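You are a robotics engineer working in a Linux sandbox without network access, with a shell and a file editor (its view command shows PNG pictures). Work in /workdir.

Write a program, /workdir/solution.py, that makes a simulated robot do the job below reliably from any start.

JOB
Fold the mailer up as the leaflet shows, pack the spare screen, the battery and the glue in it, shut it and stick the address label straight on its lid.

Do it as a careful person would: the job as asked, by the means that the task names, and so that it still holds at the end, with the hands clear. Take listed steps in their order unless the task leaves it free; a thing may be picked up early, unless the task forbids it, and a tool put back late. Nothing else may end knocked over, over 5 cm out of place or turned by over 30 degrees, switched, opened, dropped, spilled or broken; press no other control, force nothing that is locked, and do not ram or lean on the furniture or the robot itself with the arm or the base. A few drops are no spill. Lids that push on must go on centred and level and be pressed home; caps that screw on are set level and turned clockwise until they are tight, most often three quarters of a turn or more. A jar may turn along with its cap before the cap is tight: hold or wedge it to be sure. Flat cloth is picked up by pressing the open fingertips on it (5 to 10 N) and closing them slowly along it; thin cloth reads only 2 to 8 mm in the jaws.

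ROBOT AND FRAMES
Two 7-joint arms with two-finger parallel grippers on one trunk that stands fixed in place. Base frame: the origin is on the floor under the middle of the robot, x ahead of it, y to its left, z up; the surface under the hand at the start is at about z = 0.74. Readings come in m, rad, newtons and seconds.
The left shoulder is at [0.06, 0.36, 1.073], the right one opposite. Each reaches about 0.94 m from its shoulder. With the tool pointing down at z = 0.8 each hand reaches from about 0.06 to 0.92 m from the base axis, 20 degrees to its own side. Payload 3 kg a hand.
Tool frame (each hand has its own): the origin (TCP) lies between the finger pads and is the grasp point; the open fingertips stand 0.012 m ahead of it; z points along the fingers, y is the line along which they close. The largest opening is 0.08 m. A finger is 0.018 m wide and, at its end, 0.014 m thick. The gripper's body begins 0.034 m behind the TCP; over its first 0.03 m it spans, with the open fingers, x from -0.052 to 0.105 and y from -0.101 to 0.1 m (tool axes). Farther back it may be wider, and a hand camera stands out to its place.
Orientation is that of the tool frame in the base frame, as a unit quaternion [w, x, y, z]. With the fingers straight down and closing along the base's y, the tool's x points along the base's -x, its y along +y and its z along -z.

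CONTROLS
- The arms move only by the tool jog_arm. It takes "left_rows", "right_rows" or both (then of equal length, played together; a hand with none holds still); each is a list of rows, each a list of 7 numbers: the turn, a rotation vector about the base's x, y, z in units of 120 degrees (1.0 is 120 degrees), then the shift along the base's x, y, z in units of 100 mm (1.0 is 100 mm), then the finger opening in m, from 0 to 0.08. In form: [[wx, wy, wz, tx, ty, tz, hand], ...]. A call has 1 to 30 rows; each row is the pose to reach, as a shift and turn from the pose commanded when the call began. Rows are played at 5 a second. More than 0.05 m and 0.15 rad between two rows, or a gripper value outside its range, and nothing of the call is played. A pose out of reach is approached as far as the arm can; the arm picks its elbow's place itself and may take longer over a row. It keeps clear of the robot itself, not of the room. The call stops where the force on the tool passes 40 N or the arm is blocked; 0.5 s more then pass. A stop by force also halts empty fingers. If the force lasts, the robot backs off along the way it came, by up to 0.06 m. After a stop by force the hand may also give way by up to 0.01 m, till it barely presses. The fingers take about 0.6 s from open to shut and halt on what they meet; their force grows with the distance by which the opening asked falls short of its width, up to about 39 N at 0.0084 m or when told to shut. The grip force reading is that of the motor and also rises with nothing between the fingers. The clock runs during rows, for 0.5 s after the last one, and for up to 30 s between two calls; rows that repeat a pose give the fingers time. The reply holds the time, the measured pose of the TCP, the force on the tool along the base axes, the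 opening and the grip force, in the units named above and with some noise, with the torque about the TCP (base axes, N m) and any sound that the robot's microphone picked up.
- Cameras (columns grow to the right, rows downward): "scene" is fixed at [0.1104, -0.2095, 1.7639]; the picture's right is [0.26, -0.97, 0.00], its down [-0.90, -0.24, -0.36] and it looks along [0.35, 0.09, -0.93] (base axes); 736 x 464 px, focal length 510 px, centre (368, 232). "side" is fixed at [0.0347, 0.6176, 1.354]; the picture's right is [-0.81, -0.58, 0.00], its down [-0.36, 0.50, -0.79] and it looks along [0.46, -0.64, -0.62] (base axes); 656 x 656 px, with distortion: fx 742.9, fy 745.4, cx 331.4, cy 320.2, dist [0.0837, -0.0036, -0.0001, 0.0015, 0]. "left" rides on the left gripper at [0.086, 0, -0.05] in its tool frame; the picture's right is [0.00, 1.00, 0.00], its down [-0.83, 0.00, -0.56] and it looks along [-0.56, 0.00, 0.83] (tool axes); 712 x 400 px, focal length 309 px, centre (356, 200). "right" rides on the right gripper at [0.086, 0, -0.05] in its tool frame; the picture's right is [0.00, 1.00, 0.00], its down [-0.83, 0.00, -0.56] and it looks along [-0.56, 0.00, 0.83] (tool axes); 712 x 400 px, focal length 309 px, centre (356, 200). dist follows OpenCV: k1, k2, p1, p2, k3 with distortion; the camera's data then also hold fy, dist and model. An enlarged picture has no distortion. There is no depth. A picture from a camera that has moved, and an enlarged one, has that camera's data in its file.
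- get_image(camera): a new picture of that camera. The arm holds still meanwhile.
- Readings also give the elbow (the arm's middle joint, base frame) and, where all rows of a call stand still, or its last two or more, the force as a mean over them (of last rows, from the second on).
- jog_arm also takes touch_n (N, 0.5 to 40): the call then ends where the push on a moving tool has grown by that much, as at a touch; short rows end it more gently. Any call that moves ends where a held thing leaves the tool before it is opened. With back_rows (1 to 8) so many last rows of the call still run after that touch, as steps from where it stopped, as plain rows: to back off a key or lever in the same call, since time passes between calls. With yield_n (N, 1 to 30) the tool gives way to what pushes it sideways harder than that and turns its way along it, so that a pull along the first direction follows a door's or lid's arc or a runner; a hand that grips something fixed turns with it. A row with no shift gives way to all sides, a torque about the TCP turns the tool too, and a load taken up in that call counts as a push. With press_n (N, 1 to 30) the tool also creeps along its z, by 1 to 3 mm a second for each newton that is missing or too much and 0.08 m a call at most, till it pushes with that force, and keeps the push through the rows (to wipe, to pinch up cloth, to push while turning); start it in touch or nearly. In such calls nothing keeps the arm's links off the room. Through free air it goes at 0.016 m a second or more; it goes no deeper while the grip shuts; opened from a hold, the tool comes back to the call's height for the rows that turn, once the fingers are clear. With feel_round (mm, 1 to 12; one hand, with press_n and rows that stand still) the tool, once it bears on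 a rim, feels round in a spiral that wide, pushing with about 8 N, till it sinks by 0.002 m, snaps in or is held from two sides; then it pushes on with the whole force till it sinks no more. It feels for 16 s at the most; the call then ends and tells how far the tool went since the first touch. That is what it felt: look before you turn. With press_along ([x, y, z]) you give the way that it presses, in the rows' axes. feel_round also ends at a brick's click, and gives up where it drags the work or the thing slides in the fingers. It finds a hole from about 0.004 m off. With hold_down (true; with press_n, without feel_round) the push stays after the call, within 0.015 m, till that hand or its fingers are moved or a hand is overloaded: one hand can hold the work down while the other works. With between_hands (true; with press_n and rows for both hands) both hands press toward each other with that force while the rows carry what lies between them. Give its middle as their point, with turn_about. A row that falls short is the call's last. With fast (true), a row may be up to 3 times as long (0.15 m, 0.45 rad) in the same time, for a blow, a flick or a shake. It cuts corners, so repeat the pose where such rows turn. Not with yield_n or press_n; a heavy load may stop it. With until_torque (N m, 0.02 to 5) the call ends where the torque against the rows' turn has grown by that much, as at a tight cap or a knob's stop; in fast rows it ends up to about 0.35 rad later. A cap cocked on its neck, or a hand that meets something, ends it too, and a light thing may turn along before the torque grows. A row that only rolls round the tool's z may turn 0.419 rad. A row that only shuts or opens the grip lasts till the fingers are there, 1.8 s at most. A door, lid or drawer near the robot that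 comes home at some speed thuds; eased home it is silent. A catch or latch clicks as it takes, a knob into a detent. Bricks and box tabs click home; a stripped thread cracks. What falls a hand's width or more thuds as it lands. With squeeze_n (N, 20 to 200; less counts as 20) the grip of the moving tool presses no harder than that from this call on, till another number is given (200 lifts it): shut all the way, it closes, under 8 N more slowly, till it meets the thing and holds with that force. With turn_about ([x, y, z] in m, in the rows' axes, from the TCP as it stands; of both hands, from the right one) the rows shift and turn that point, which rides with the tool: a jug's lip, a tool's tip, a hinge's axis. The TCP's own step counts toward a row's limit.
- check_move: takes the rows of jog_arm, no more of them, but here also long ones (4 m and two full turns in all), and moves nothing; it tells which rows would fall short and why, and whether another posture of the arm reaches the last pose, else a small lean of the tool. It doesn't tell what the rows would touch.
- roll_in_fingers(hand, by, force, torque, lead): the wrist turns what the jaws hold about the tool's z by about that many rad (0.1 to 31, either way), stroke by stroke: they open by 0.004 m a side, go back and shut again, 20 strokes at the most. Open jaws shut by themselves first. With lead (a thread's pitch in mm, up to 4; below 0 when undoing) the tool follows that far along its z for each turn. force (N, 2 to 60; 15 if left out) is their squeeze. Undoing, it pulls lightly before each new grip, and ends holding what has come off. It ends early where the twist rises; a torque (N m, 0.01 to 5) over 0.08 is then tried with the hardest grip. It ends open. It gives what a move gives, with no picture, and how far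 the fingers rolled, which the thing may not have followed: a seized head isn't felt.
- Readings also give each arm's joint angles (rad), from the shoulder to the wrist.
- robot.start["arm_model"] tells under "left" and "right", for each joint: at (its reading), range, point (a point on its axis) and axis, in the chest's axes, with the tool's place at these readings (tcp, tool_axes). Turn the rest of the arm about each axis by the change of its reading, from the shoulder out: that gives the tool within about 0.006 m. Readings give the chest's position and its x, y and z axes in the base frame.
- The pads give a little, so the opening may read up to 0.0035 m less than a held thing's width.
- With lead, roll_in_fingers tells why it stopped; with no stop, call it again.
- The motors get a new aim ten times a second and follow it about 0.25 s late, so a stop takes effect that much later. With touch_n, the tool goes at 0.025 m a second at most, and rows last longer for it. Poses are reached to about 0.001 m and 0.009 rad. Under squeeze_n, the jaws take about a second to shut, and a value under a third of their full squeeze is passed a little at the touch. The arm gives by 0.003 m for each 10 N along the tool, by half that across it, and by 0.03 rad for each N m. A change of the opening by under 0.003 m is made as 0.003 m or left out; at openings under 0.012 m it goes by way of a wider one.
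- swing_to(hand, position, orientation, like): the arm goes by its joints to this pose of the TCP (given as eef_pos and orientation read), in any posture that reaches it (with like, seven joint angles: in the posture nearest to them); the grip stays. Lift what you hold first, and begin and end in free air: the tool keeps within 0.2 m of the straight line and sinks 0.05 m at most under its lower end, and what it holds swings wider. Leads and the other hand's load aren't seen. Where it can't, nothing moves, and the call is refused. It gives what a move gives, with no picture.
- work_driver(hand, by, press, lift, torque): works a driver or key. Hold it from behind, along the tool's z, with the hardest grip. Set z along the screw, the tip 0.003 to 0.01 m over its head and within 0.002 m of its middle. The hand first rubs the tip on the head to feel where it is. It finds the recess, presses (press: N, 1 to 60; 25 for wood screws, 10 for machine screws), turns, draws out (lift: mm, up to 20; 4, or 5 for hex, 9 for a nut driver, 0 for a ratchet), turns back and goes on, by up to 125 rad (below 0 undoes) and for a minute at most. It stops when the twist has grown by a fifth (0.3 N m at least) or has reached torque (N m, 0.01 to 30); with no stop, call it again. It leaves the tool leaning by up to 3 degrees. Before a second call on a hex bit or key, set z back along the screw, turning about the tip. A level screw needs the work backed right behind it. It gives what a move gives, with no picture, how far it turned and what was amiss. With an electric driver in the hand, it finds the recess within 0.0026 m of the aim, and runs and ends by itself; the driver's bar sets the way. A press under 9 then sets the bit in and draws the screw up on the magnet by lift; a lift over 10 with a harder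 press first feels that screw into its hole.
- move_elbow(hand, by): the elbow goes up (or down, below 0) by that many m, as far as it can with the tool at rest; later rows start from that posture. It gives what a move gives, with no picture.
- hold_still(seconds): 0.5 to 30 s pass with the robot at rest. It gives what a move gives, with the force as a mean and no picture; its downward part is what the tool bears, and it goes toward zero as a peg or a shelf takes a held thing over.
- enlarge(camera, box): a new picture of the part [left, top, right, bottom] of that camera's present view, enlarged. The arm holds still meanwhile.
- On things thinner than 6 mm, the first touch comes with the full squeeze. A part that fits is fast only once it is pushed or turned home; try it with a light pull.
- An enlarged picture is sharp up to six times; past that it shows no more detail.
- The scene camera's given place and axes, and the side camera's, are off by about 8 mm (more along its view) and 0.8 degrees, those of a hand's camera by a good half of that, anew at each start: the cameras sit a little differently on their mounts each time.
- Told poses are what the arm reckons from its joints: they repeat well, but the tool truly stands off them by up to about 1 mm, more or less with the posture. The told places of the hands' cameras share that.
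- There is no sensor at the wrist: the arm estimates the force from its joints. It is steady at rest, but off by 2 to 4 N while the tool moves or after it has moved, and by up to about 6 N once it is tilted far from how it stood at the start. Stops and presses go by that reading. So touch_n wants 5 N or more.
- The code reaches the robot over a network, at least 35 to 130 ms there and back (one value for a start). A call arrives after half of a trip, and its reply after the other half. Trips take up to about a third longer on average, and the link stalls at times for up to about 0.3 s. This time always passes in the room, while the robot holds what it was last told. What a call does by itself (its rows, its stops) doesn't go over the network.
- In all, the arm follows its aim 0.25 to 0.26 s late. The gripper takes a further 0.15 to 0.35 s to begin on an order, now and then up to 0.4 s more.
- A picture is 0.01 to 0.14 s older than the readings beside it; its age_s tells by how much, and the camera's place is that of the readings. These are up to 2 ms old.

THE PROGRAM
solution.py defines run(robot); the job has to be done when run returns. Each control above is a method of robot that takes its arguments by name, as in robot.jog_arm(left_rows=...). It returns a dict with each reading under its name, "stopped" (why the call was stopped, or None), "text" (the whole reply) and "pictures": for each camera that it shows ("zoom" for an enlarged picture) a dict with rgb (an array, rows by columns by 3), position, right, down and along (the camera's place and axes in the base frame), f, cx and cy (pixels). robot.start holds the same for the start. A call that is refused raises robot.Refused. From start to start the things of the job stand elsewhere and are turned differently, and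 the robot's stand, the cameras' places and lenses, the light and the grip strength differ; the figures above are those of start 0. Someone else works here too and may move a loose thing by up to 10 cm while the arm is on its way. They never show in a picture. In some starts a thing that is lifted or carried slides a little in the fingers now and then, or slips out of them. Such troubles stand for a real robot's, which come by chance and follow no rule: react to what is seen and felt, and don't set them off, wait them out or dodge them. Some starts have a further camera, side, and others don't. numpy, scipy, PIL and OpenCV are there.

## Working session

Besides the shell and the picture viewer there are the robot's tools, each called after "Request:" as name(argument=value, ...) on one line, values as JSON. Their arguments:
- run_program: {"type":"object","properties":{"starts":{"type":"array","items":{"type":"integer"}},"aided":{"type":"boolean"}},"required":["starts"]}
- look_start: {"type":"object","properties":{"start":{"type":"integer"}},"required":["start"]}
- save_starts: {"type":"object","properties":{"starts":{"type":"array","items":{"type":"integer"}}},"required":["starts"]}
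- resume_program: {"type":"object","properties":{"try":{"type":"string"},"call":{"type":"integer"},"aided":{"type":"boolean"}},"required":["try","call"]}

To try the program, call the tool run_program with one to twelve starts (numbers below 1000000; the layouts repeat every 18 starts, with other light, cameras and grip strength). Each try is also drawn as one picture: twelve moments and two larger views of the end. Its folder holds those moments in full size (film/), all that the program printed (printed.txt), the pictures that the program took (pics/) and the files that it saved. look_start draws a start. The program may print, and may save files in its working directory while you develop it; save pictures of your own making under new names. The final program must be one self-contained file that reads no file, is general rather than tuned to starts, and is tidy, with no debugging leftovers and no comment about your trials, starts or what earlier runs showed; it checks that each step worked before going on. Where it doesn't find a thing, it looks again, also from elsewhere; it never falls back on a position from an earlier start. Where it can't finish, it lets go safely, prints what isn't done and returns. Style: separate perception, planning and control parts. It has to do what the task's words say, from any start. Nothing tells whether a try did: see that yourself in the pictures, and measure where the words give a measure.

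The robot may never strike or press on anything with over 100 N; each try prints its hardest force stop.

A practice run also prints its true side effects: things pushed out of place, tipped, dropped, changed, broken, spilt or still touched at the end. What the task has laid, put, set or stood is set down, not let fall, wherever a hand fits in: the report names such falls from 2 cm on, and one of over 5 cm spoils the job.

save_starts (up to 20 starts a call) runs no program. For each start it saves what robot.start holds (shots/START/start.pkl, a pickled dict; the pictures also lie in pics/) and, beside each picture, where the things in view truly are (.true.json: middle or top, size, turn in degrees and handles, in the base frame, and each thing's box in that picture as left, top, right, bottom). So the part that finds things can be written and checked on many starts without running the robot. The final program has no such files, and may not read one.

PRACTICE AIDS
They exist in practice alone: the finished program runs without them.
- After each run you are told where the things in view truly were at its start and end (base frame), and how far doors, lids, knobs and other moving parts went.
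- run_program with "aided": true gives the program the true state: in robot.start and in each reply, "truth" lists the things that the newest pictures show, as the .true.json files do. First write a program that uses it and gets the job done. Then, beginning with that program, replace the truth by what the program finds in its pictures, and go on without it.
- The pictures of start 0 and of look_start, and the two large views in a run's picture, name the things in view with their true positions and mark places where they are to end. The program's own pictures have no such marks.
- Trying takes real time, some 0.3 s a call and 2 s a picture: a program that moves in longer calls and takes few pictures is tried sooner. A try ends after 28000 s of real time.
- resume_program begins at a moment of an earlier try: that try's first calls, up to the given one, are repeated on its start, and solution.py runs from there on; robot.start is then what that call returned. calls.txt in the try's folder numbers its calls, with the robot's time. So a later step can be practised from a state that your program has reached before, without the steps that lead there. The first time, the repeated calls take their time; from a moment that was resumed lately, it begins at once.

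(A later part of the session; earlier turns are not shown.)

View /workdir/pics/m.png

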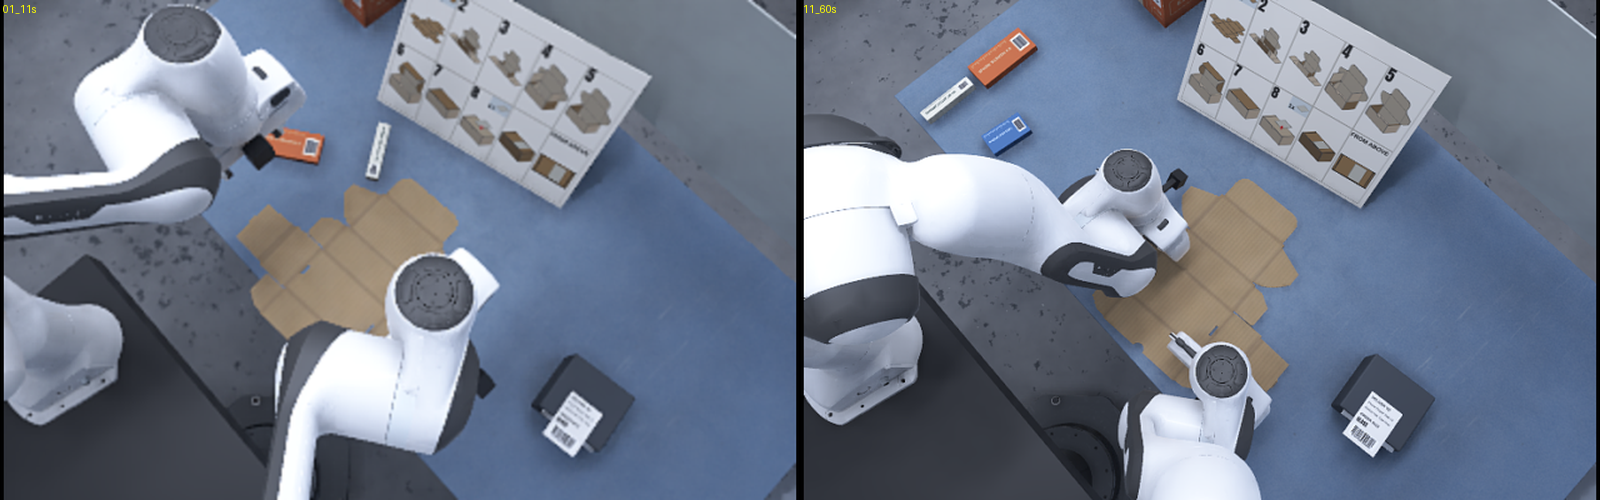

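```bash
cd /workdir; ls; wc -l src/* exp/* dev/*; cat mk.sh last.sh
```

```text
__pycache__
cls.py
col.py
dev
exp
geo.py
last.sh
ld.py
mk.sh
mont.py
off.py
pics
rect.py
runs
shots
solution.py
src
start0
survey.py
t1.py
t2.py
tab.py
top.py
   112 src/a_geometry.py
   105 src/b_model.py
   322 src/c_perception.py
   129 src/d1_layout.py
   101 src/d2_poses.py
    87 src/e_rig.py
   217 src/f_job.py
    76 exp/dbg.py
     6 exp/dbg0.py
    15 exp/slide.py
     5 exp/survey.py
    18 dev/e1.py
    34 dev/e10.py
    31 dev/e11.py
     9 dev/e12.py
    33 dev/e13.py
    46 dev/e14.py
    31 dev/e15.py
    32 dev/e16.py
    49 dev/e17.py
    32 dev/e18.py
    16 dev/e2.py
    20 dev/e3.py
    30 dev/e4.py
    41 dev/e5.py
    40 dev/e6.py
    39 dev/e7.py
    41 dev/e8.py
    47 dev/e9.py
   173 dev/lib0.py
   144 dev/model.py
     8 dev/w1.py
    13 dev/w10.py
    16 dev/w11.py
    12 dev/w12.py
    15 dev/w13.py
    19 dev/w14.py
    33 dev/w2.py
    17 dev/w3.py
     9 dev/w4.py
     8 dev/w5.py
    15 dev/w6.py
    17 dev/w7.py
    24 dev/w8.py
    13 dev/w9.py
    11 dev/x1.py
    17 dev/x2.py
    20 dev/x3.py
    16 dev/x4.py
    15 dev/x5.py
    17 dev/y0.py
    21 dev/y1.py
    25 dev/y2.py
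    45 dev/z1.py
    37 dev/z2.py
    29 dev/z3.py
     6 dev/z4.py
    29 dev/z5.py
    20 dev/z6.py
    13 dev/z7.py
    15 dev/z8.py
     8 dev/z9.py
  2644 total
#!/bin/bash
cd /workdir; cat src/*.py "$@" > solution.py; python3 -m py_compile solution.py
#!/bin/bash
N=$(ls -d /workdir/runs/* | tail -1 | sed 's/_start.*//')
for R in ${N}_start*; do echo $R; cat $R/log.txt 2>/dev/null; tail -${1:-8} $R/printed.txt; tail -1 $R/calls.txt | cut -c1-80; done
```

```bash
cd /workdir; cat src/a_geometry.py src/b_model.py
```

```text
"""Folds a mailer from its flat blank, packs it, shuts it and sticks the address label on its lid.

Lengths are in mm and angles in degrees. The world frame is the robot's base frame, raised to the table top.
The mailer's frame lies in the middle of its floor, with x toward its right wall and y toward its back wall.
"""
import itertools
from collections import namedtuple

import cv2
import numpy as np
from scipy import ndimage, stats
from scipy.spatial.transform import Rotation

# ======================================================================================================
# Geometry
# ======================================================================================================

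EX, EY, EZ = np.eye(3)
TABLE_TOP = np.array([0.0, 0.0, 0.74])
HANDS = ('left', 'right')
OTHER = {'left': 'right', 'right': 'left'}
SIGN = {'left': -1, 'right': 1}


class Trouble(Exception):
    """A step has gone wrong."""


def vec(*values):
    return np.array(values, float)


def sin(angle):
    return np.sin(np.radians(angle))


def cos(angle):
    return np.cos(np.radians(angle))


def norm(v):
    return float(np.linalg.norm(v))


def unit(v):
    return np.asarray(v, float) / norm(v)


def wrap(angle, period=360):
    return (angle + period / 2) % period - period / 2


def turn(axis, angle=1.0):
    """The rotation by angle * |axis| about axis."""
    return cv2.Rodrigues(np.radians(angle * np.asarray(axis, float)))[0]


def turn_between(a, b):
    """The rotation vector that takes the axes a to the axes b."""
    return np.degrees(Rotation.from_matrix(b @ a.T).as_rotvec())


def heading(angle):
    return vec(cos(angle), sin(angle), 0)


def lean(toward, angle):
    return EZ * cos(angle) + unit(toward) * sin(angle)


def rectangle(x0, x1, y0, y1):
    return [(x0, y0), (x1, y0), (x1, y1), (x0, y1)]


class Pose(namedtuple('Pose', 'tip axes opening')):
    """A hand in the world: the point between its fingertips, its tool axes and its opening."""

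    def moved(self, shift):
        return self._replace(tip=self.tip + shift)

    def opened(self, opening):
        return self._replace(opening=opening)


class Frame:
    """An upright frame on the table. Mirrored in x, it lets one routine serve either side of the mailer."""

    def __init__(self, x=0.0, y=0.0, yaw=0.0, mirror=1):
        self.origin, self.yaw = vec(x, y, 0), yaw
        self.axes = turn(EZ, yaw) @ np.diag([mirror, 1.0, 1.0])

    def side(self, hand):
        return Frame(*self.origin[:2], self.yaw, SIGN[hand])

    def point(self, p):
        return np.asarray(p, float) @ self.axes.T + self.origin

    def local(self, p):
        return (np.asarray(p, float) - self.origin) @ self.axes

    def pose(self, tip, up, camera, opening):
        """up leads from the fingertips to the wrist, camera to the side on which the hand's camera rides."""
        z = -self.axes @ unit(up)
        x = self.axes @ camera
        x = unit(x - z * (x @ z))
        return Pose(self.point(tip), np.c_[x, np.cross(z, x), z], opening)

    def shift(self, pose, *by):
        return pose.moved(self.axes @ vec(*by))


WORLD = Frame()


# ======================================================================================================
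# Models of the things
# ======================================================================================================

class Part:
    """An upright prism. A panel of the mailer also hangs from a parent, by a crease through a point along an axis."""

    def __init__(self, corners, height, parent=None, crease=None, axis=None):
        self.corners, self.height = np.array(corners, float), height
        self.parent, self.crease, self.axis = parent, crease, axis
        points, tangents = [], []
        for a, b in zip(self.corners, np.roll(self.corners, -1, axis=0)):
            count = int(norm(b - a) / 6) + 1
            points += [a + (b - a) * (k + 0.5) / count for k in range(count)]
            tangents += [unit(b - a)] * count
        self.edge, self.tangent = np.pad(points, ((0, 0), (0, 1))), np.pad(tangents, ((0, 0), (0, 1)))
        self.solid = np.array([(x, y, z) for z in (0, height) for x, y in self.corners])


CARD = 3.0


def blank_panels():
    def panel(corners, parent, crease, axis, flip=(1, 1)):
        return Part(np.array(corners) * flip, CARD, parent, vec(*crease, CARD / 2), vec(*axis, 0))

    panels = {
        'floor': Part(rectangle(-88, 88, -49, 49), CARD),
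        'front': panel(rectangle(-86.5, 86.5, -113, -49), 'floor', (0, -49), (-1, 0)),
        'back': panel(rectangle(-86.5, 86.5, 49, 114), 'floor', (0, 49), (1, 0)),
        'lid': panel(rectangle(-78.5, 78.5, 114, 208.5), 'back', (0, 114), (1, 0)),
        'tuck': panel([(-73, 208.5), (73, 208.5), (73, 248), (67, 261), (52, 267.5), (-52, 267.5), (-67, 261),
                       (-73, 248)], 'lid', (0, 208.5), (1, 0))}
    ear = [(85, 52.6), (126, 52.6), (130, 57), (130, 97), (106, 112), (85, 113)]
    lining = [(160.1, -47), (222.5, -43), (222.5, -9.5), (225.5, -9.5), (225.5, 9.5), (222.5, 9.5), (222.5, 43),
              (160.1, 47)]
    wing = [(77, 118), (90, 120), (105, 129), (120, 142), (134, 158), (134, 184), (77, 204)]
    for side, s in SIGN.items():
        for name, corners, parent, x, flip_y in (
                ('wall', rectangle(88.4, 153.1, -50.5, 50.5), 'floor', 88.4, 1),
                ('rim', rectangle(153.1, 160.1, -47.5, 47.5), side + ' wall', 153.1, 1),
                ('lining', lining, side + ' rim', 160.1, 1),
                ('front ear', ear, 'front', 85, -1),
                ('back ear', ear, 'back', 85, 1),
                ('wing', wing, 'lid', 77, 1)):
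            panels[f'{side} {name}'] = panel(corners, parent, (x * s, 0), (0, -s), (s, flip_y))
    return panels


class Thing(dict):
    """Where a thing lies: its x, y, yaw and perhaps z, and the angles of its creases under the panels' names."""

    def __init__(self, parts, state):
        super().__init__({name: 0.0 for name, part in parts.items() if part.parent}, **state)
        self.parts = parts

    def but(self, changes):
        return Thing(self.parts, {**self, **changes})

    @property
    def frame(self):
        return Frame(self['x'], self['y'], self['yaw'])

    def placed(self):
        """The axes and the origin of every part, in the world."""
        places = {}
        for name, part in self.parts.items():
            if part.parent is None:
                places[name] = turn(EZ, self['yaw']), vec(self['x'], self['y'], self.get('z', 0))
            else:
                axes, origin = places[part.parent]
                folded = axes @ turn(part.axis, self[name])
                places[name] = folded, origin + (axes - folded) @ part.crease
        return places

    def spot(self, name, *point):
        axes, origin = self.placed()[name]
        return axes @ vec(*point) + origin

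    def solids(self):
        return [self.parts[name].solid @ axes.T + origin for name, (axes, origin) in self.placed().items()]

    def outline(self):
        return np.vstack([self.parts[name].edge @ axes.T + origin for name, (axes, origin) in self.placed().items()])


def block(length, width, height, y=0.0):
    return {'body': Part(rectangle(-length / 2, length / 2, y - width / 2, y + width / 2), height)}


def fingers(hand):
    """The corners of two solids that amply hold the fingers of a hand."""
    corners = np.array([(x, hand.opening / 2 + y, z) for x in (-14, 14) for y, z in ((-4, 4), (19, 4), (-4, -46), (34, -46))])
    return [hand.tip + (corners * (1, side, 1)) @ hand.axes.T for side in (1, -1)]


PANELS = blank_panels()
BLANK = Thing(PANELS, dict(x=0.0, y=0.0, yaw=0.0))
ITEM_SIZES = {'spare screen': (132, 58, 16), 'battery': (85, 48, 16), 'glue': (115, 24, 18)}
ITEM_COLOURS = {'spare screen': 'orange', 'battery': 'blue', 'glue': 'white'}
LABEL = block(60, 85, 0)
FEEDER_HEIGHT = 75
FEEDER = block(120, 118, FEEDER_HEIGHT, y=40)
```

```bash
cd /workdir; cat src/c_perception.py
```

```text
# ======================================================================================================
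# Perception
# ======================================================================================================

def chroma(rgb):
    """How red against blue, how green against both and how bright each pixel is, in logarithms."""
    red, green, blue = np.log(cv2.GaussianBlur(rgb.astype(np.float32), (0, 0), 0.8) + 4).transpose(2, 0, 1)
    return np.dstack([red - blue, green - (red + blue) / 2, green])


def sample(image, pixels):
    flat = pixels.reshape(-1, pixels.shape[-2], 2).astype(np.float32)
    return cv2.remap(image.astype(np.float32), flat, None, cv2.INTER_LINEAR).reshape(pixels.shape[:-1])


def fill_hull(canvas, pixels):
    return cv2.fillConvexPoly(canvas, cv2.convexHull(np.round(pixels * 8).astype(np.int32)), 1, shift=3)


class Camera:
    """What is learnt of a camera: how it is turned and shifted on its mount, and how it shows the table."""

    def __init__(self):
        self.mount = np.zeros(6)
        self.table_colour = None


class View:
    """A hand's picture, with its pixels sorted by colour. Colours are judged against that of the table."""

    def __init__(self, picture, camera, hand):
        self.camera, self.rgb = camera, picture['rgb']
        self.position = (np.array(picture['position']) - TABLE_TOP) * 1000
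        self.axes = np.c_[picture['right'], picture['down'], picture['along']]
        self.focal, self.centre = picture['f'], vec(picture['cx'], picture['cy']) - 0.5
        colour = chroma(self.rgb)
        if camera.table_colour is None:
            camera.table_colour = self.commonest_colour(colour)
        red, green, bright = (colour - camera.table_colour).transpose(2, 0, 1)
        table = (red > -0.17) & (red < 0.13 + 0.3 * np.minimum(bright, 0)) & (abs(green) < 0.05)
        masks = {'table': table,
                 'card': (red > 0.5) & (red < 1.05) & (green > 0.015) & (bright > -1.2),
                 'orange': (red > 0.8) & (green < 0.015),
                 'blue': red < -0.19,
                 'white': (abs(red - 0.3) < 0.17) & (bright > 0.2),
                 'dark': (red > -0.1) & (red < 0.45) & (bright < -0.35) & ~table}
        self.clear = self.cover(fingers(hand)) == 0
        self.masks = {name: mask & self.clear for name, mask in masks.items()}
        self.warmth = self.rgb[..., 0] - np.exp(camera.table_colour[0]) * self.rgb[..., 2]
        self.evidence = cv2.resize(self.masks['card'].astype(np.float32) - self.masks['table'], None, fx=0.5, fy=0.5,
                                   interpolation=cv2.INTER_AREA)

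    def contrast(self, colour):
        """A level that falls at the edge of a thing of that colour, and what lies inside and outside that edge."""
        masks = self.masks
        if colour == 'paper':
            return self.rgb[..., 2], masks['white'], ~masks['white'] & self.clear
        inside = masks['card'] if colour == 'card' else ~masks['table'] & ~masks['card'] & self.clear
        return self.warmth * (-1 if colour == 'blue' else 1), inside, masks['table']

    def commonest_colour(self, colour):
        grid = np.array(list(itertools.product(np.arange(400, 750, 8), np.arange(-550, 550, 8), [0])))
        pixels = np.round(self.project(grid)).astype(int)
        pixels = pixels[self.within(pixels)]
        seen = colour[pixels[:, 1], pixels[:, 0]]
        counts, bins = np.histogram(seen[:, 0], np.arange(-1.2, 0.1, 0.04))
        peak = bins[np.convolve(counts, [1, 2, 3, 2, 1], 'same').argmax()] + 0.02
        return np.median(seen[abs(seen[:, 0] - peak) < 0.15], axis=0)

    def project(self, points):
        mount = self.camera.mount
        local = ((points - self.position) @ self.axes - mount[3:]) @ turn(mount[:3])
        return self.centre + self.focal * local[..., :2] / np.maximum(local[..., 2:], 10)

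    def within(self, pixels, margin=0):
        return ((pixels >= margin) & (pixels <= vec(*self.rgb.shape[1::-1]) - 1 - margin)).all(axis=-1)

    def cover(self, solids, scale=1.0):
        """The pixels that convex solids cover."""
        canvas = np.zeros([int(n * scale) for n in self.rgb.shape[:2]], np.uint8)
        for corners in solids:
            fill_hull(canvas, (self.project(corners) + 0.5) * scale - 0.5)
        return canvas


class TopView:
    """The views laid over one another, as seen from straight above on a level plane."""
    CELL = 3.0
    CORNER = vec(100, -850)
    SHAPE = (320, 570)

    def __init__(self, views, height=0.0):
        self.points = np.dstack([*(np.indices(self.SHAPE) * self.CELL + self.CORNER[:, None, None]),
                                 np.full(self.SHAPE, height)])
        self.views = [(view, view.project(self.points)) for view in views]

    def seen(self, colour):
        """1 where any view shows that colour."""
        return np.max([sample(view.masks[colour], pixels) for view, pixels in self.views], axis=0)

    def cells(self, points):
        return (np.asarray(points)[..., :2] - self.CORNER) / self.CELL

    def draw(self, thing, canvas, cells):
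        for corners in thing.solids():
            fill_hull(canvas, cells(corners)[:, ::-1])
        return canvas

    def match(self, parts, inside, around, yaws, allowed=None):
        """The place at which a shape covers the most of `inside` and has the most of `around` round it."""
        reach = max(norm(corner) for part in parts.values() for corner in part.corners)
        half = int(reach / self.CELL) + 7
        best = (-np.inf, None)
        for yaw in yaws:
            shape = self.draw(Thing(parts, dict(x=0, y=0, yaw=yaw)), np.zeros((2 * half + 1,) * 2, np.uint8),
                              lambda points: points[:, :2] / self.CELL + half)
            distance = ndimage.distance_transform_edt(1 - shape)
            ring = (distance > 1.5) & (distance < 5)
            score = sum(cv2.filter2D(image, -1, (kernel / kernel.sum()).astype(np.float32), borderType=0)
                        for image, kernel in ((inside, shape), (around, ring))) / 2
            if allowed is not None:
                score[~allowed] = -np.inf
            cell = np.unravel_index(score.argmax(), score.shape)
            if score[cell] > best[0]:
                best = (score[cell], Thing(parts, dict(zip(('x', 'y', 'yaw'), (*self.points[cell][:2], yaw)))))
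        return best


class Edges:
    """Points on the outline of a thing in a view, and where the picture has its edge near each of them."""

    def __init__(self, thing, view, colour, reach):
        self.view = view
        places = thing.placed()
        names = np.concatenate([[name] * len(part.edge) for name, part in thing.parts.items()] * 2)
        local = np.vstack([part.edge for part in thing.parts.values()] * 2)
        rise = np.concatenate([[part.height] * len(part.edge) for part in thing.parts.values()] * 2)[:, None] * EZ
        tangent = np.vstack([part.tangent * way for way in (1, -1) for part in thing.parts.values()])
        self.names = names
        low, high, ahead = (self.pixels(places, points) for points in (local, local + rise, local + tangent))
        normal = (ahead - low) @ np.array([[0, -1], [1, 0]])
        normal /= np.linalg.norm(normal, axis=1, keepdims=True) + 1e-9
        upper = ((high - low) * normal).sum(axis=1, keepdims=True) > 0
        local, pixels = local + rise * upper, np.where(upper, high, low)
        covered = sample(view.cover(thing.solids(), 2.0), (self.across(pixels, normal, vec(1.3, 2.5, 4)) + 0.25) * 2)
        keep = (covered.max(axis=1) < 0.4) & view.within(pixels, 4)
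        self.expected = int(keep.sum())
        offset, found = self.search(pixels[keep], normal[keep], colour, reach) if self.expected else ([], [])
        keep = np.flatnonzero(keep)[found]
        self.names, self.local, self.normal = names[keep], local[keep], normal[keep]
        self.target = pixels[keep] + normal[keep] * np.array(offset)[found, None]

    def pixels(self, places, local):
        points = np.zeros_like(local)
        for name, (axes, origin) in places.items():
            mine = self.names == name
            points[mine] = local[mine] @ axes.T + origin
        return self.view.project(points)

    @staticmethod
    def across(pixels, normal, offsets):
        return pixels[:, None] + normal[:, None] * offsets[:, None]

    def search(self, pixels, normal, colour, reach):
        """Finds, along each normal, the step from the thing's colour to that of its ground."""
        offsets = np.arange(-reach - 3, reach + 3.1, 0.5)
        line = self.across(pixels, normal, offsets)
        level, inner, outer = (sample(image, line) for image in self.view.contrast(colour))
        fall = (level[:, 4:-8] - level[:, 8:-4]) * (inner[:, :-12] + inner[:, 3:-9] > 0.9) * (outer[:, 12:] > 0.5)
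        best = (fall / (1 + (offsets[6:-6] / reach) ** 2)).argmax(axis=1)
        rows = np.arange(len(best))
        window = level[rows[:, None], best[:, None] + np.arange(13)]
        slope = np.maximum(window[:, :-1] - window[:, 1:], 0) ** 2 + 1e-9
        offset = offsets[best] + 0.25 + 0.5 * (slope @ np.arange(12)) / slope.sum(axis=1)
        return offset, fall[rows, best] > 4

    def misfit(self, places):
        return ((self.pixels(places, self.local) - self.target) * self.normal).sum(axis=1)


def refine(thing, views, doubt, colour='card', cameras=(), reaches=(10, 6, 3, 3)):
    """Fits the outline of a thing to the views.

    doubt names the unknowns of the thing and tells how far off each may be. The mounts of the given cameras
    are fitted along with them. Returns the thing and the share of its outline that the pictures bear out.
    """
    keys = list(doubt)
    spread = vec(*doubt.values(), *[0.4, 0.4, 0.4, 4, 4, 4] * len(cameras))
    prior = vec(*[thing[key] for key in keys], *[0] * (6 * len(cameras)))
    values = np.concatenate([prior[:len(keys)], *[camera.mount for camera in cameras]])

    def apply(values):
        for camera, mount in zip(cameras, values[len(keys):].reshape(-1, 6)):
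            camera.mount = mount.copy()
        return thing.but(dict(zip(keys, values)))

    def misfit(values):
        places = apply(values).placed()
        return np.concatenate([found.misfit(places) for found in edges])

    for reach in reaches:
        edges = [Edges(apply(values), view, colour, reach) for view in views]
        error = misfit(values)
        slopes = np.array([(misfit(values + step) - error) / 0.01 for step in np.eye(len(values)) * 0.01]).T
        change = np.zeros(len(values))
        for _ in range(6):
            weights = 1 / (1 + ((error + slopes @ change) / (reach / 5)) ** 2) / (reach / 3) ** 2
            change = np.linalg.solve((slopes.T * weights) @ slopes + np.diag(spread ** -2),
                                     (prior - values) / spread ** 2 - (slopes.T * weights) @ error)
        values = values + change
    share = (abs(misfit(values)) < 1.5).sum() / max(1, sum(found.expected for found in edges))
    return apply(values), share


def find_blank(views):
    top = TopView(views, CARD)
    card, table = top.seen('card'), top.seen('table')
    score, blank = top.match(PANELS, card - table, table - card, range(-180, 180, 4))
    return blank if score > 0.6 else None


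def track(mailer, views, ranges):
    """Finds the mailer again. ranges gives the span of every crease that may have changed much."""
    def merit(guess):
        solids = guess.solids()
        return (sum((view.cover(solids, 0.5) * view.evidence).sum() for view in views)
                - 0.2 * sum(abs(guess[name] - mailer[name]) for name in ranges))

    best = mailer
    for steps in ((32, 16, 8, 4), (8, 4)):
        for step in steps:
            while True:
                near = max([best] + [best.but({key: best[key] + way * step * scale}) for way in (1, -1)
                                     for key, scale in (('x', 1), ('y', 1), ('yaw', 0.4))], key=merit)
                if near is best:
                    break
                best = near
        for name, (low, high) in ranges.items():
            best = max([best] + [best.but({name: angle}) for angle in np.arange(low, high + 1, 5.0)], key=merit)
    doubt = {name: 4 if name in ranges else 1.5 for name, part in PANELS.items()
             if part.parent and (name in ranges or abs(best[name]) > 3)}
    return refine(best, views, dict(doubt, x=10, y=10, yaw=3), reaches=(8, 5, 3, 3))


def find_item(name, views, near=None):
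    """Finds one of the things to be packed, anywhere on the table or within 150 mm of a place."""
    length, width, height = ITEM_SIZES[name]
    colour, top = ITEM_COLOURS[name], TopView(views, height)
    own, table = top.seen(colour), top.seen('table')
    allowed = None if near is None else np.linalg.norm(top.points[..., :2] - near[:2], axis=2) < 150
    other = np.maximum(top.seen('card'), table * (1 - own / 2))
    score, item = top.match(block(length, width, height), own - other, other - own, range(0, 180, 6), allowed)
    if score < 0.4:
        return None
    return refine(item, views, dict(x=6, y=6, yaw=5), colour, reaches=(6, 4, 3))[0]


def find_label(views):
    """Finds the label on its feeder. Its free end points along the -y of its frame."""
    top = TopView(views, FEEDER_HEIGHT)
    white, dark, table = top.seen('white'), top.seen('dark'), top.seen('table')
    allowed = ndimage.uniform_filter(table, 80) > 0.4
    score, label = top.match(LABEL, white - table, dark - white, range(0, 180, 6), allowed)
    if score < 0.4:
        return None

    def darkness_behind(guess):
        points = guess.frame.point([(x, y, 0) for x in range(-45, 46, 9) for y in range(52, 90, 6)])
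        return sample(dark - table, top.cells(points)[None, :, ::-1]).mean()

    label = max((label.but({'z': FEEDER_HEIGHT, 'yaw': label['yaw'] - half}) for half in (0, 180)), key=darkness_behind)
    return refine(label, views, dict(x=6, y=6, yaw=5), 'paper', reaches=(6, 4, 3))[0]


class Table:
    """The front and left edges of the table, and the fixed things that stand on it."""

    def __init__(self, views, loose, feeder):
        self.top = top = TopView(views)
        covered = self.distance_from(loose) < 15
        bare = ndimage.binary_opening(top.seen('table') > 0.5, iterations=2)
        patches, _ = ndimage.label(bare | covered)
        bare &= patches == np.bincount(patches[patches > 0]).argmax()
        x, y = top.points[..., 0], top.points[..., 1]
        front = self.edge(x, y, bare & (abs(y) < 450), covered)
        left = self.edge(-y.T[::-1], x.T[::-1], (bare & (front > 20) & (front < 350)).T[::-1], covered.T[::-1])
        self.inward = np.minimum(front, left[::-1].T)
        blocked = ndimage.binary_opening((self.inward > 15) & ~bare & ~covered, iterations=4)
        self.free = self.signed_distance(blocked | (self.distance_from([feeder]) < 0))

    @staticmethod
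    def edge(depth, along, bare, covered):
        """How far each cell lies behind the line at which the bare table begins, going down the columns."""
        columns = np.flatnonzero(bare.any(axis=0))
        first = bare[:, columns].argmax(axis=0)
        plain = ~covered[np.maximum(first - 3, 0), columns]
        cells = first[plain], columns[plain]
        slope, offset = stats.siegelslopes(depth[cells], along[cells])
        return depth - offset - slope * along

    def signed_distance(self, mask):
        return (ndimage.distance_transform_edt(~mask) - ndimage.distance_transform_edt(mask)) * self.top.CELL

    def distance_from(self, things):
        """A chart of the distance from the things."""
        canvas = np.zeros(self.top.SHAPE, np.uint8)
        for thing in things:
            self.top.draw(thing, canvas, self.top.cells)
        return self.signed_distance(canvas > 0)

    def read(self, chart, points):
        return ndimage.map_coordinates(chart, self.top.cells(points).T, order=1, mode='nearest').min()

    def room(self, points):
        """The least distance of the points from a fixed thing."""
        return self.read(self.free, points)

    def support(self, points):
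        """The least distance by which the points lie inside the table's edge."""
        return self.read(self.inward, points)
```

```bash
cd /workdir; cat src/d1_layout.py src/d2_poses.py
```

```text
# ======================================================================================================
# Planning: where to work
# ======================================================================================================

SHOULDERS = {'left': vec(60, 360, 333), 'right': vec(60, -360, 333)}
OUTWARD = {'left': EY, 'right': -EY}
HAND_OUTLINE = np.array([(0, 103, 0), (0, -103, 0), (20, 60, 0), (20, -60, 0), (-20, 60, 0), (-20, -60, 0),
                         (105, 22, 0), (105, -22, 0), (-55, 22, 0), (-55, -22, 0)])


def area(*rectangles):
    return {str(bounds): Part(rectangle(*bounds), 0) for bounds in rectangles}


# The front and back walls are raised with the blank lying crosswise, so that each hand has one end of it on its
# own side; the rest is done with the front wall toward the robot. These areas hold the blank and the hands.
CROSSWISE_AREA = area((-230, 230, -55, 55), (-135, 135, -240, 270), (-60, 110, 270, 370))
SQUARE_AREA = area((-375, 375, -45, 30), (-290, 290, -110, 110), (-220, 220, 0, 190), (-130, 130, 0, 280))


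def reach_margin(hand, pose):
    """How far the wrist is from being too near the shoulder or too far from it."""
    span = norm(pose.tip - 219 * pose.axes[:, 2] - SHOULDERS[hand])
    return min(span - 315, 775 - span)


def hand_room(table, pose):
    return table.room(pose.tip + HAND_OUTLINE @ pose.axes.T)


def work_places(table):
    """The two places of the mailer, as the areas that the work takes up there."""
    def best(parts, yaw, footing, wish):
        turned = Thing(parts, dict(x=0, y=0, yaw=yaw))
        outline, footing = turned.outline(), turned.frame.point([footing])

        def cost(place):
            place = vec(*place, 0)
            return (10 * max(0, 20 - table.room(outline + place)) + 20 * max(0, -table.support(footing + place))
                    + norm(place - wish))

        x, y = min(itertools.product(range(390, 680, 10), range(-120, 220, 10)), key=cost)
        return turned.but(dict(x=x, y=y))

    return best(CROSSWISE_AREA, 0, (-195, 0, 0), vec(470, -30, 0)), best(SQUARE_AREA, -90, (0, -75, 0), vec(470, 20, 0))


def offset_from(mailer, place):
    """How far the mailer is from a place; a degree counts as 3 mm."""
    return max(norm(mailer.frame.origin - place.frame.origin), 3 * abs(wrap(mailer['yaw'] - place['yaw'])))


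def plan_route(mailer, place, table):
    """Frames that lead to a place: a shift to where there is room to turn, the turn and another shift."""
    start, goal = mailer.frame, place.frame
    outline = start.local(mailer.outline())[::2]
    change = wrap(goal.yaw - start.yaw)

    def route(via, change):
        stops = [vec(*start.origin[:2], start.yaw), vec(*via, start.yaw), vec(*via, start.yaw + change),
                 vec(*goal.origin[:2], start.yaw + change)]
        return [start] + [Frame(*values) for a, b in zip(stops, stops[1:])
                          for values in np.linspace(a, b, int(norm((b - a) * (1, 1, 3)) / 15) + 2)[1:]]

    def cost(frames):
        crowding = sum(max(0, 20 - table.room(frame.point(outline))) for frame in frames)
        overhang = sum(max(0, 60 - table.support(frame.point([(0, 30, 0)]))) for frame in frames)
        return crowding + overhang + 3 * len(frames)

    vias = [start.origin[:2]] + [goal.origin[:2] + (x, y) for x in range(-120, 91, 30) for y in range(-90, 151, 30)]
    return min((route(via, change) for via in vias), key=cost)


# The flat blank is carried between two closed hands, each with its fingertips in an inside corner of the outline.
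CORNER_PAIRS = [((130 * s, 50.5), (-130 * s, -50.5)) for s in (1, -1)] + [((73 * s, 208.5), (-130 * s, -50.5)) for s in (1, -1)]


def corner_pose(frame, corner, camera, z=0.8, gap=0.0):
    half = vec(9, 13.3) if camera[0] else vec(13.3, 9)
    return frame.pose((*(corner + np.sign(corner) * (half + gap)), z), EZ, camera, 0)


def plan_corner_grip(route, table):
    """The corner and the camera's side for each hand that last for the longest part of the route, and its length."""
    def margins(hand, corner, camera, other):
        for frame in route:
            pose = corner_pose(frame, corner, camera)
            apart = unit(frame.point((*corner, 0)) - frame.point((*other, 0)))
            yield min(reach_margin(hand, pose), hand_room(table, pose) - 5, table.support([pose.tip]) - 15,
                      (apart @ OUTWARD[hand] - cos(52)) * 300, (pose.axes[:, 0] @ OUTWARD[hand] - cos(100)) * 300)

    options = {(hand, corner, other, tuple(camera)): np.minimum.accumulate(list(margins(hand, corner, camera, other)))
               for pair in CORNER_PAIRS for corner, other in (pair, pair[::-1]) for hand in HANDS
               for camera in (EX, EY, -EX, -EY)}
    grips = [(left, right) for left in options for right in options
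             if (left[0], right[0]) == HANDS and left[1:3] == right[2:0:-1]]
    for slack in (0, 10, 25, 50):
        def merit(grip):
            margin = np.minimum(options[grip[0]], options[grip[1]])
            return (margin > -slack).sum(), np.minimum(margin, 40).mean()

        grip = max(grips, key=merit)
        if merit(grip)[0] >= min(5, len(route)):
            return {hand: (corner, vec(*camera)) for hand, corner, _, camera in grip}, merit(grip)[0]
    raise Trouble('no way to get hold of the blank')


def finger_spots(item, offset=0):
    return item.frame.point([(offset + x, y, 0) for x in (-10, 10) for y in (-58, -42, 42, 58)])


def plan_parking(item, others, busy, table):
    """A place for an item that is clear of the busy areas and from which it can be taken again."""
    chart, neighbours = table.distance_from(busy), table.distance_from(others)
    gripped = np.vstack([other.frame.point([(x, y, 0) for x in range(-60, 61, 20) for y in (-58, 58)]) for other in others])

    def cost(place):
        outline, frame = place.outline(), place.frame
        pose = frame.pose((0, 0, 10), EZ, EX, 0)
        spots = np.vstack([finger_spots(place, offset) for offset in (-50, 0, 50)])
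        margins = (table.read(chart, outline) - 20, table.support(outline) - 12, table.room(outline) - 50,
                   reach_margin('left', pose) - 25, table.read(neighbours, np.vstack([outline, spots])) - 8,
                   np.linalg.norm(gripped[:, None] - outline, axis=2).min() - 10)
        return -20 * sum(min(0, margin) for margin in margins) + norm(frame.origin - item.frame.origin) / 4 - place['y']

    return min((item.but(dict(x=x, y=y, yaw=yaw)) for x in range(300, 821, 20) for y in range(200, 661, 20)
                for yaw in (0, 90)), key=cost)


# ======================================================================================================
# Planning: the poses of the hands
# ======================================================================================================

FINGER = 13.3


def survey_pose(hand, shift=0.0):
    return WORLD.pose(vec(380 + shift, 0, 450) + (300 + shift) * OUTWARD[hand], lean(EX, 10), -EX, 80)


def look_pose(hand, middle):
    """High beside the mailer, with the camera looking in at it."""
    middle = np.clip(middle, (400, -80, 0), (600, 170, 0))
    return WORLD.pose(middle + 175 * OUTWARD[hand] + 300 * EZ, EZ, OUTWARD[hand], 80)


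def jaw(frame, point, tilt, opening, out=EX, camera=-EY, inner=False, forward=0):
    """Jaws that close along `out` and lean that way. The point is the tip of the outer finger's pad, or with
    `inner` that of the inner finger's back."""
    nod = turn(EX, forward)
    across = nod @ (out * cos(tilt) - EZ * sin(tilt))
    distance = -opening / 2 - FINGER if inner else opening / 2
    return frame.pose(vec(*point) - across * distance, nod @ lean(out, tilt), nod @ camera, opening)


def nose(frame, point, out, tilt=0):
    """Both fingertips side by side, with their inner edges at the point."""
    across = out * cos(tilt) - EZ * sin(tilt)
    return frame.pose(vec(*point) + 8.5 * across, lean(out, tilt), across, 60)


def fingertip(frame, point, up, camera, opening, along, ahead):
    """A hand with a given spot of its tips at the point: `ahead` toward the camera and `along` the jaws."""
    up = unit(up)
    camera = unit(camera - up * (up @ camera))
    return frame.pose(vec(*point) - camera * ahead - np.cross(up, camera) * along, up, camera, opening)


class EndWalls:
    """The front wall is worked by the right hand; the tuck flap, and the back wall by way of it, by the left."""

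    def __init__(self, mailer):
        self.mailer, self.frame = mailer, mailer.frame.side('left')

    def front(self, y, z, tilt=2.5):
        return jaw(self.frame, (22, y, z), tilt, 80, -EY, EX)

    def back(self, y, z, tilt=2.5):
        return jaw(self.frame, (0, y, z), tilt, 80, EY, -EX)

    def front_stop(self, y, z):
        return nose(self.frame, (0, y, z), -EY)

    def back_stop(self, y, z):
        return nose(self.frame, (0, y, z), EY)

    def hold(self, z):
        return hold_flat(self.frame, z)

    @staticmethod
    def level(z):
        """The lean that keeps the idle finger just over the card while the working one is at height z."""
        return max(-10, np.degrees(np.arcsin((3.5 - z) / (80 if z < 3.5 else 93))))

    def front_lift(self, angle, squeeze):
        z = 0.5 + (64 - squeeze) * sin(angle)
        return self.front(-46 - (67 - squeeze) * cos(angle), z, self.level(z))

    def tuck_lift(self, angle, squeeze):
        z = 0.5 + (59 - squeeze) * sin(angle)
        return self.back(205.5 + (62 - squeeze) * cos(angle), z - 3.5, self.level(z))

    def front_fold(self, angle):
        edge, slope = BLANK.but({'front': angle}).spot('front', 0, -113, 0), max(angle, 70)
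        return self.front(edge[1] + 3 + 11 * cos(slope), max(6, edge[2] - 11 * sin(slope)), 20)

    def back_fold(self, angle):
        give = np.clip(0.8 * angle, 0, 8)
        angles = {'back': angle, 'lid': give, 'tuck': self.mailer['tuck'] + 0.35 * give}
        edge, slope = BLANK.but(angles).spot('tuck', 0, 267.5, 0), max(sum(angles.values()), 68)
        return self.back(edge[1] - 12 * cos(slope), max(7, edge[2] - 12 * sin(slope)), 22)


def hold_flat(side, z):
    """Fingertips over the lining of a side wall that still lies flat."""
    return nose(side, (178, 0, z + 17 * sin(15)), EX, 15)


def front_grip(frame, angle, opening, lift=0):
    """Astride the standing front wall."""
    up = vec(0, -cos(angle), sin(angle))
    return frame.pose(vec(25, -49, 1.5) + up * (40 + lift), up, EX, opening)


def item_grip(item, way, offset=0, pitch=0, lift=0, opening=80):
    """Across an item, 7 mm deep, with the camera toward one of its ends and the fingers `offset` that way."""
    height = item.parts['body'].height
    return item.frame.pose((way * offset, 0, height - 7 + lift), lean(EX * way, pitch), EX * way, opening)
```

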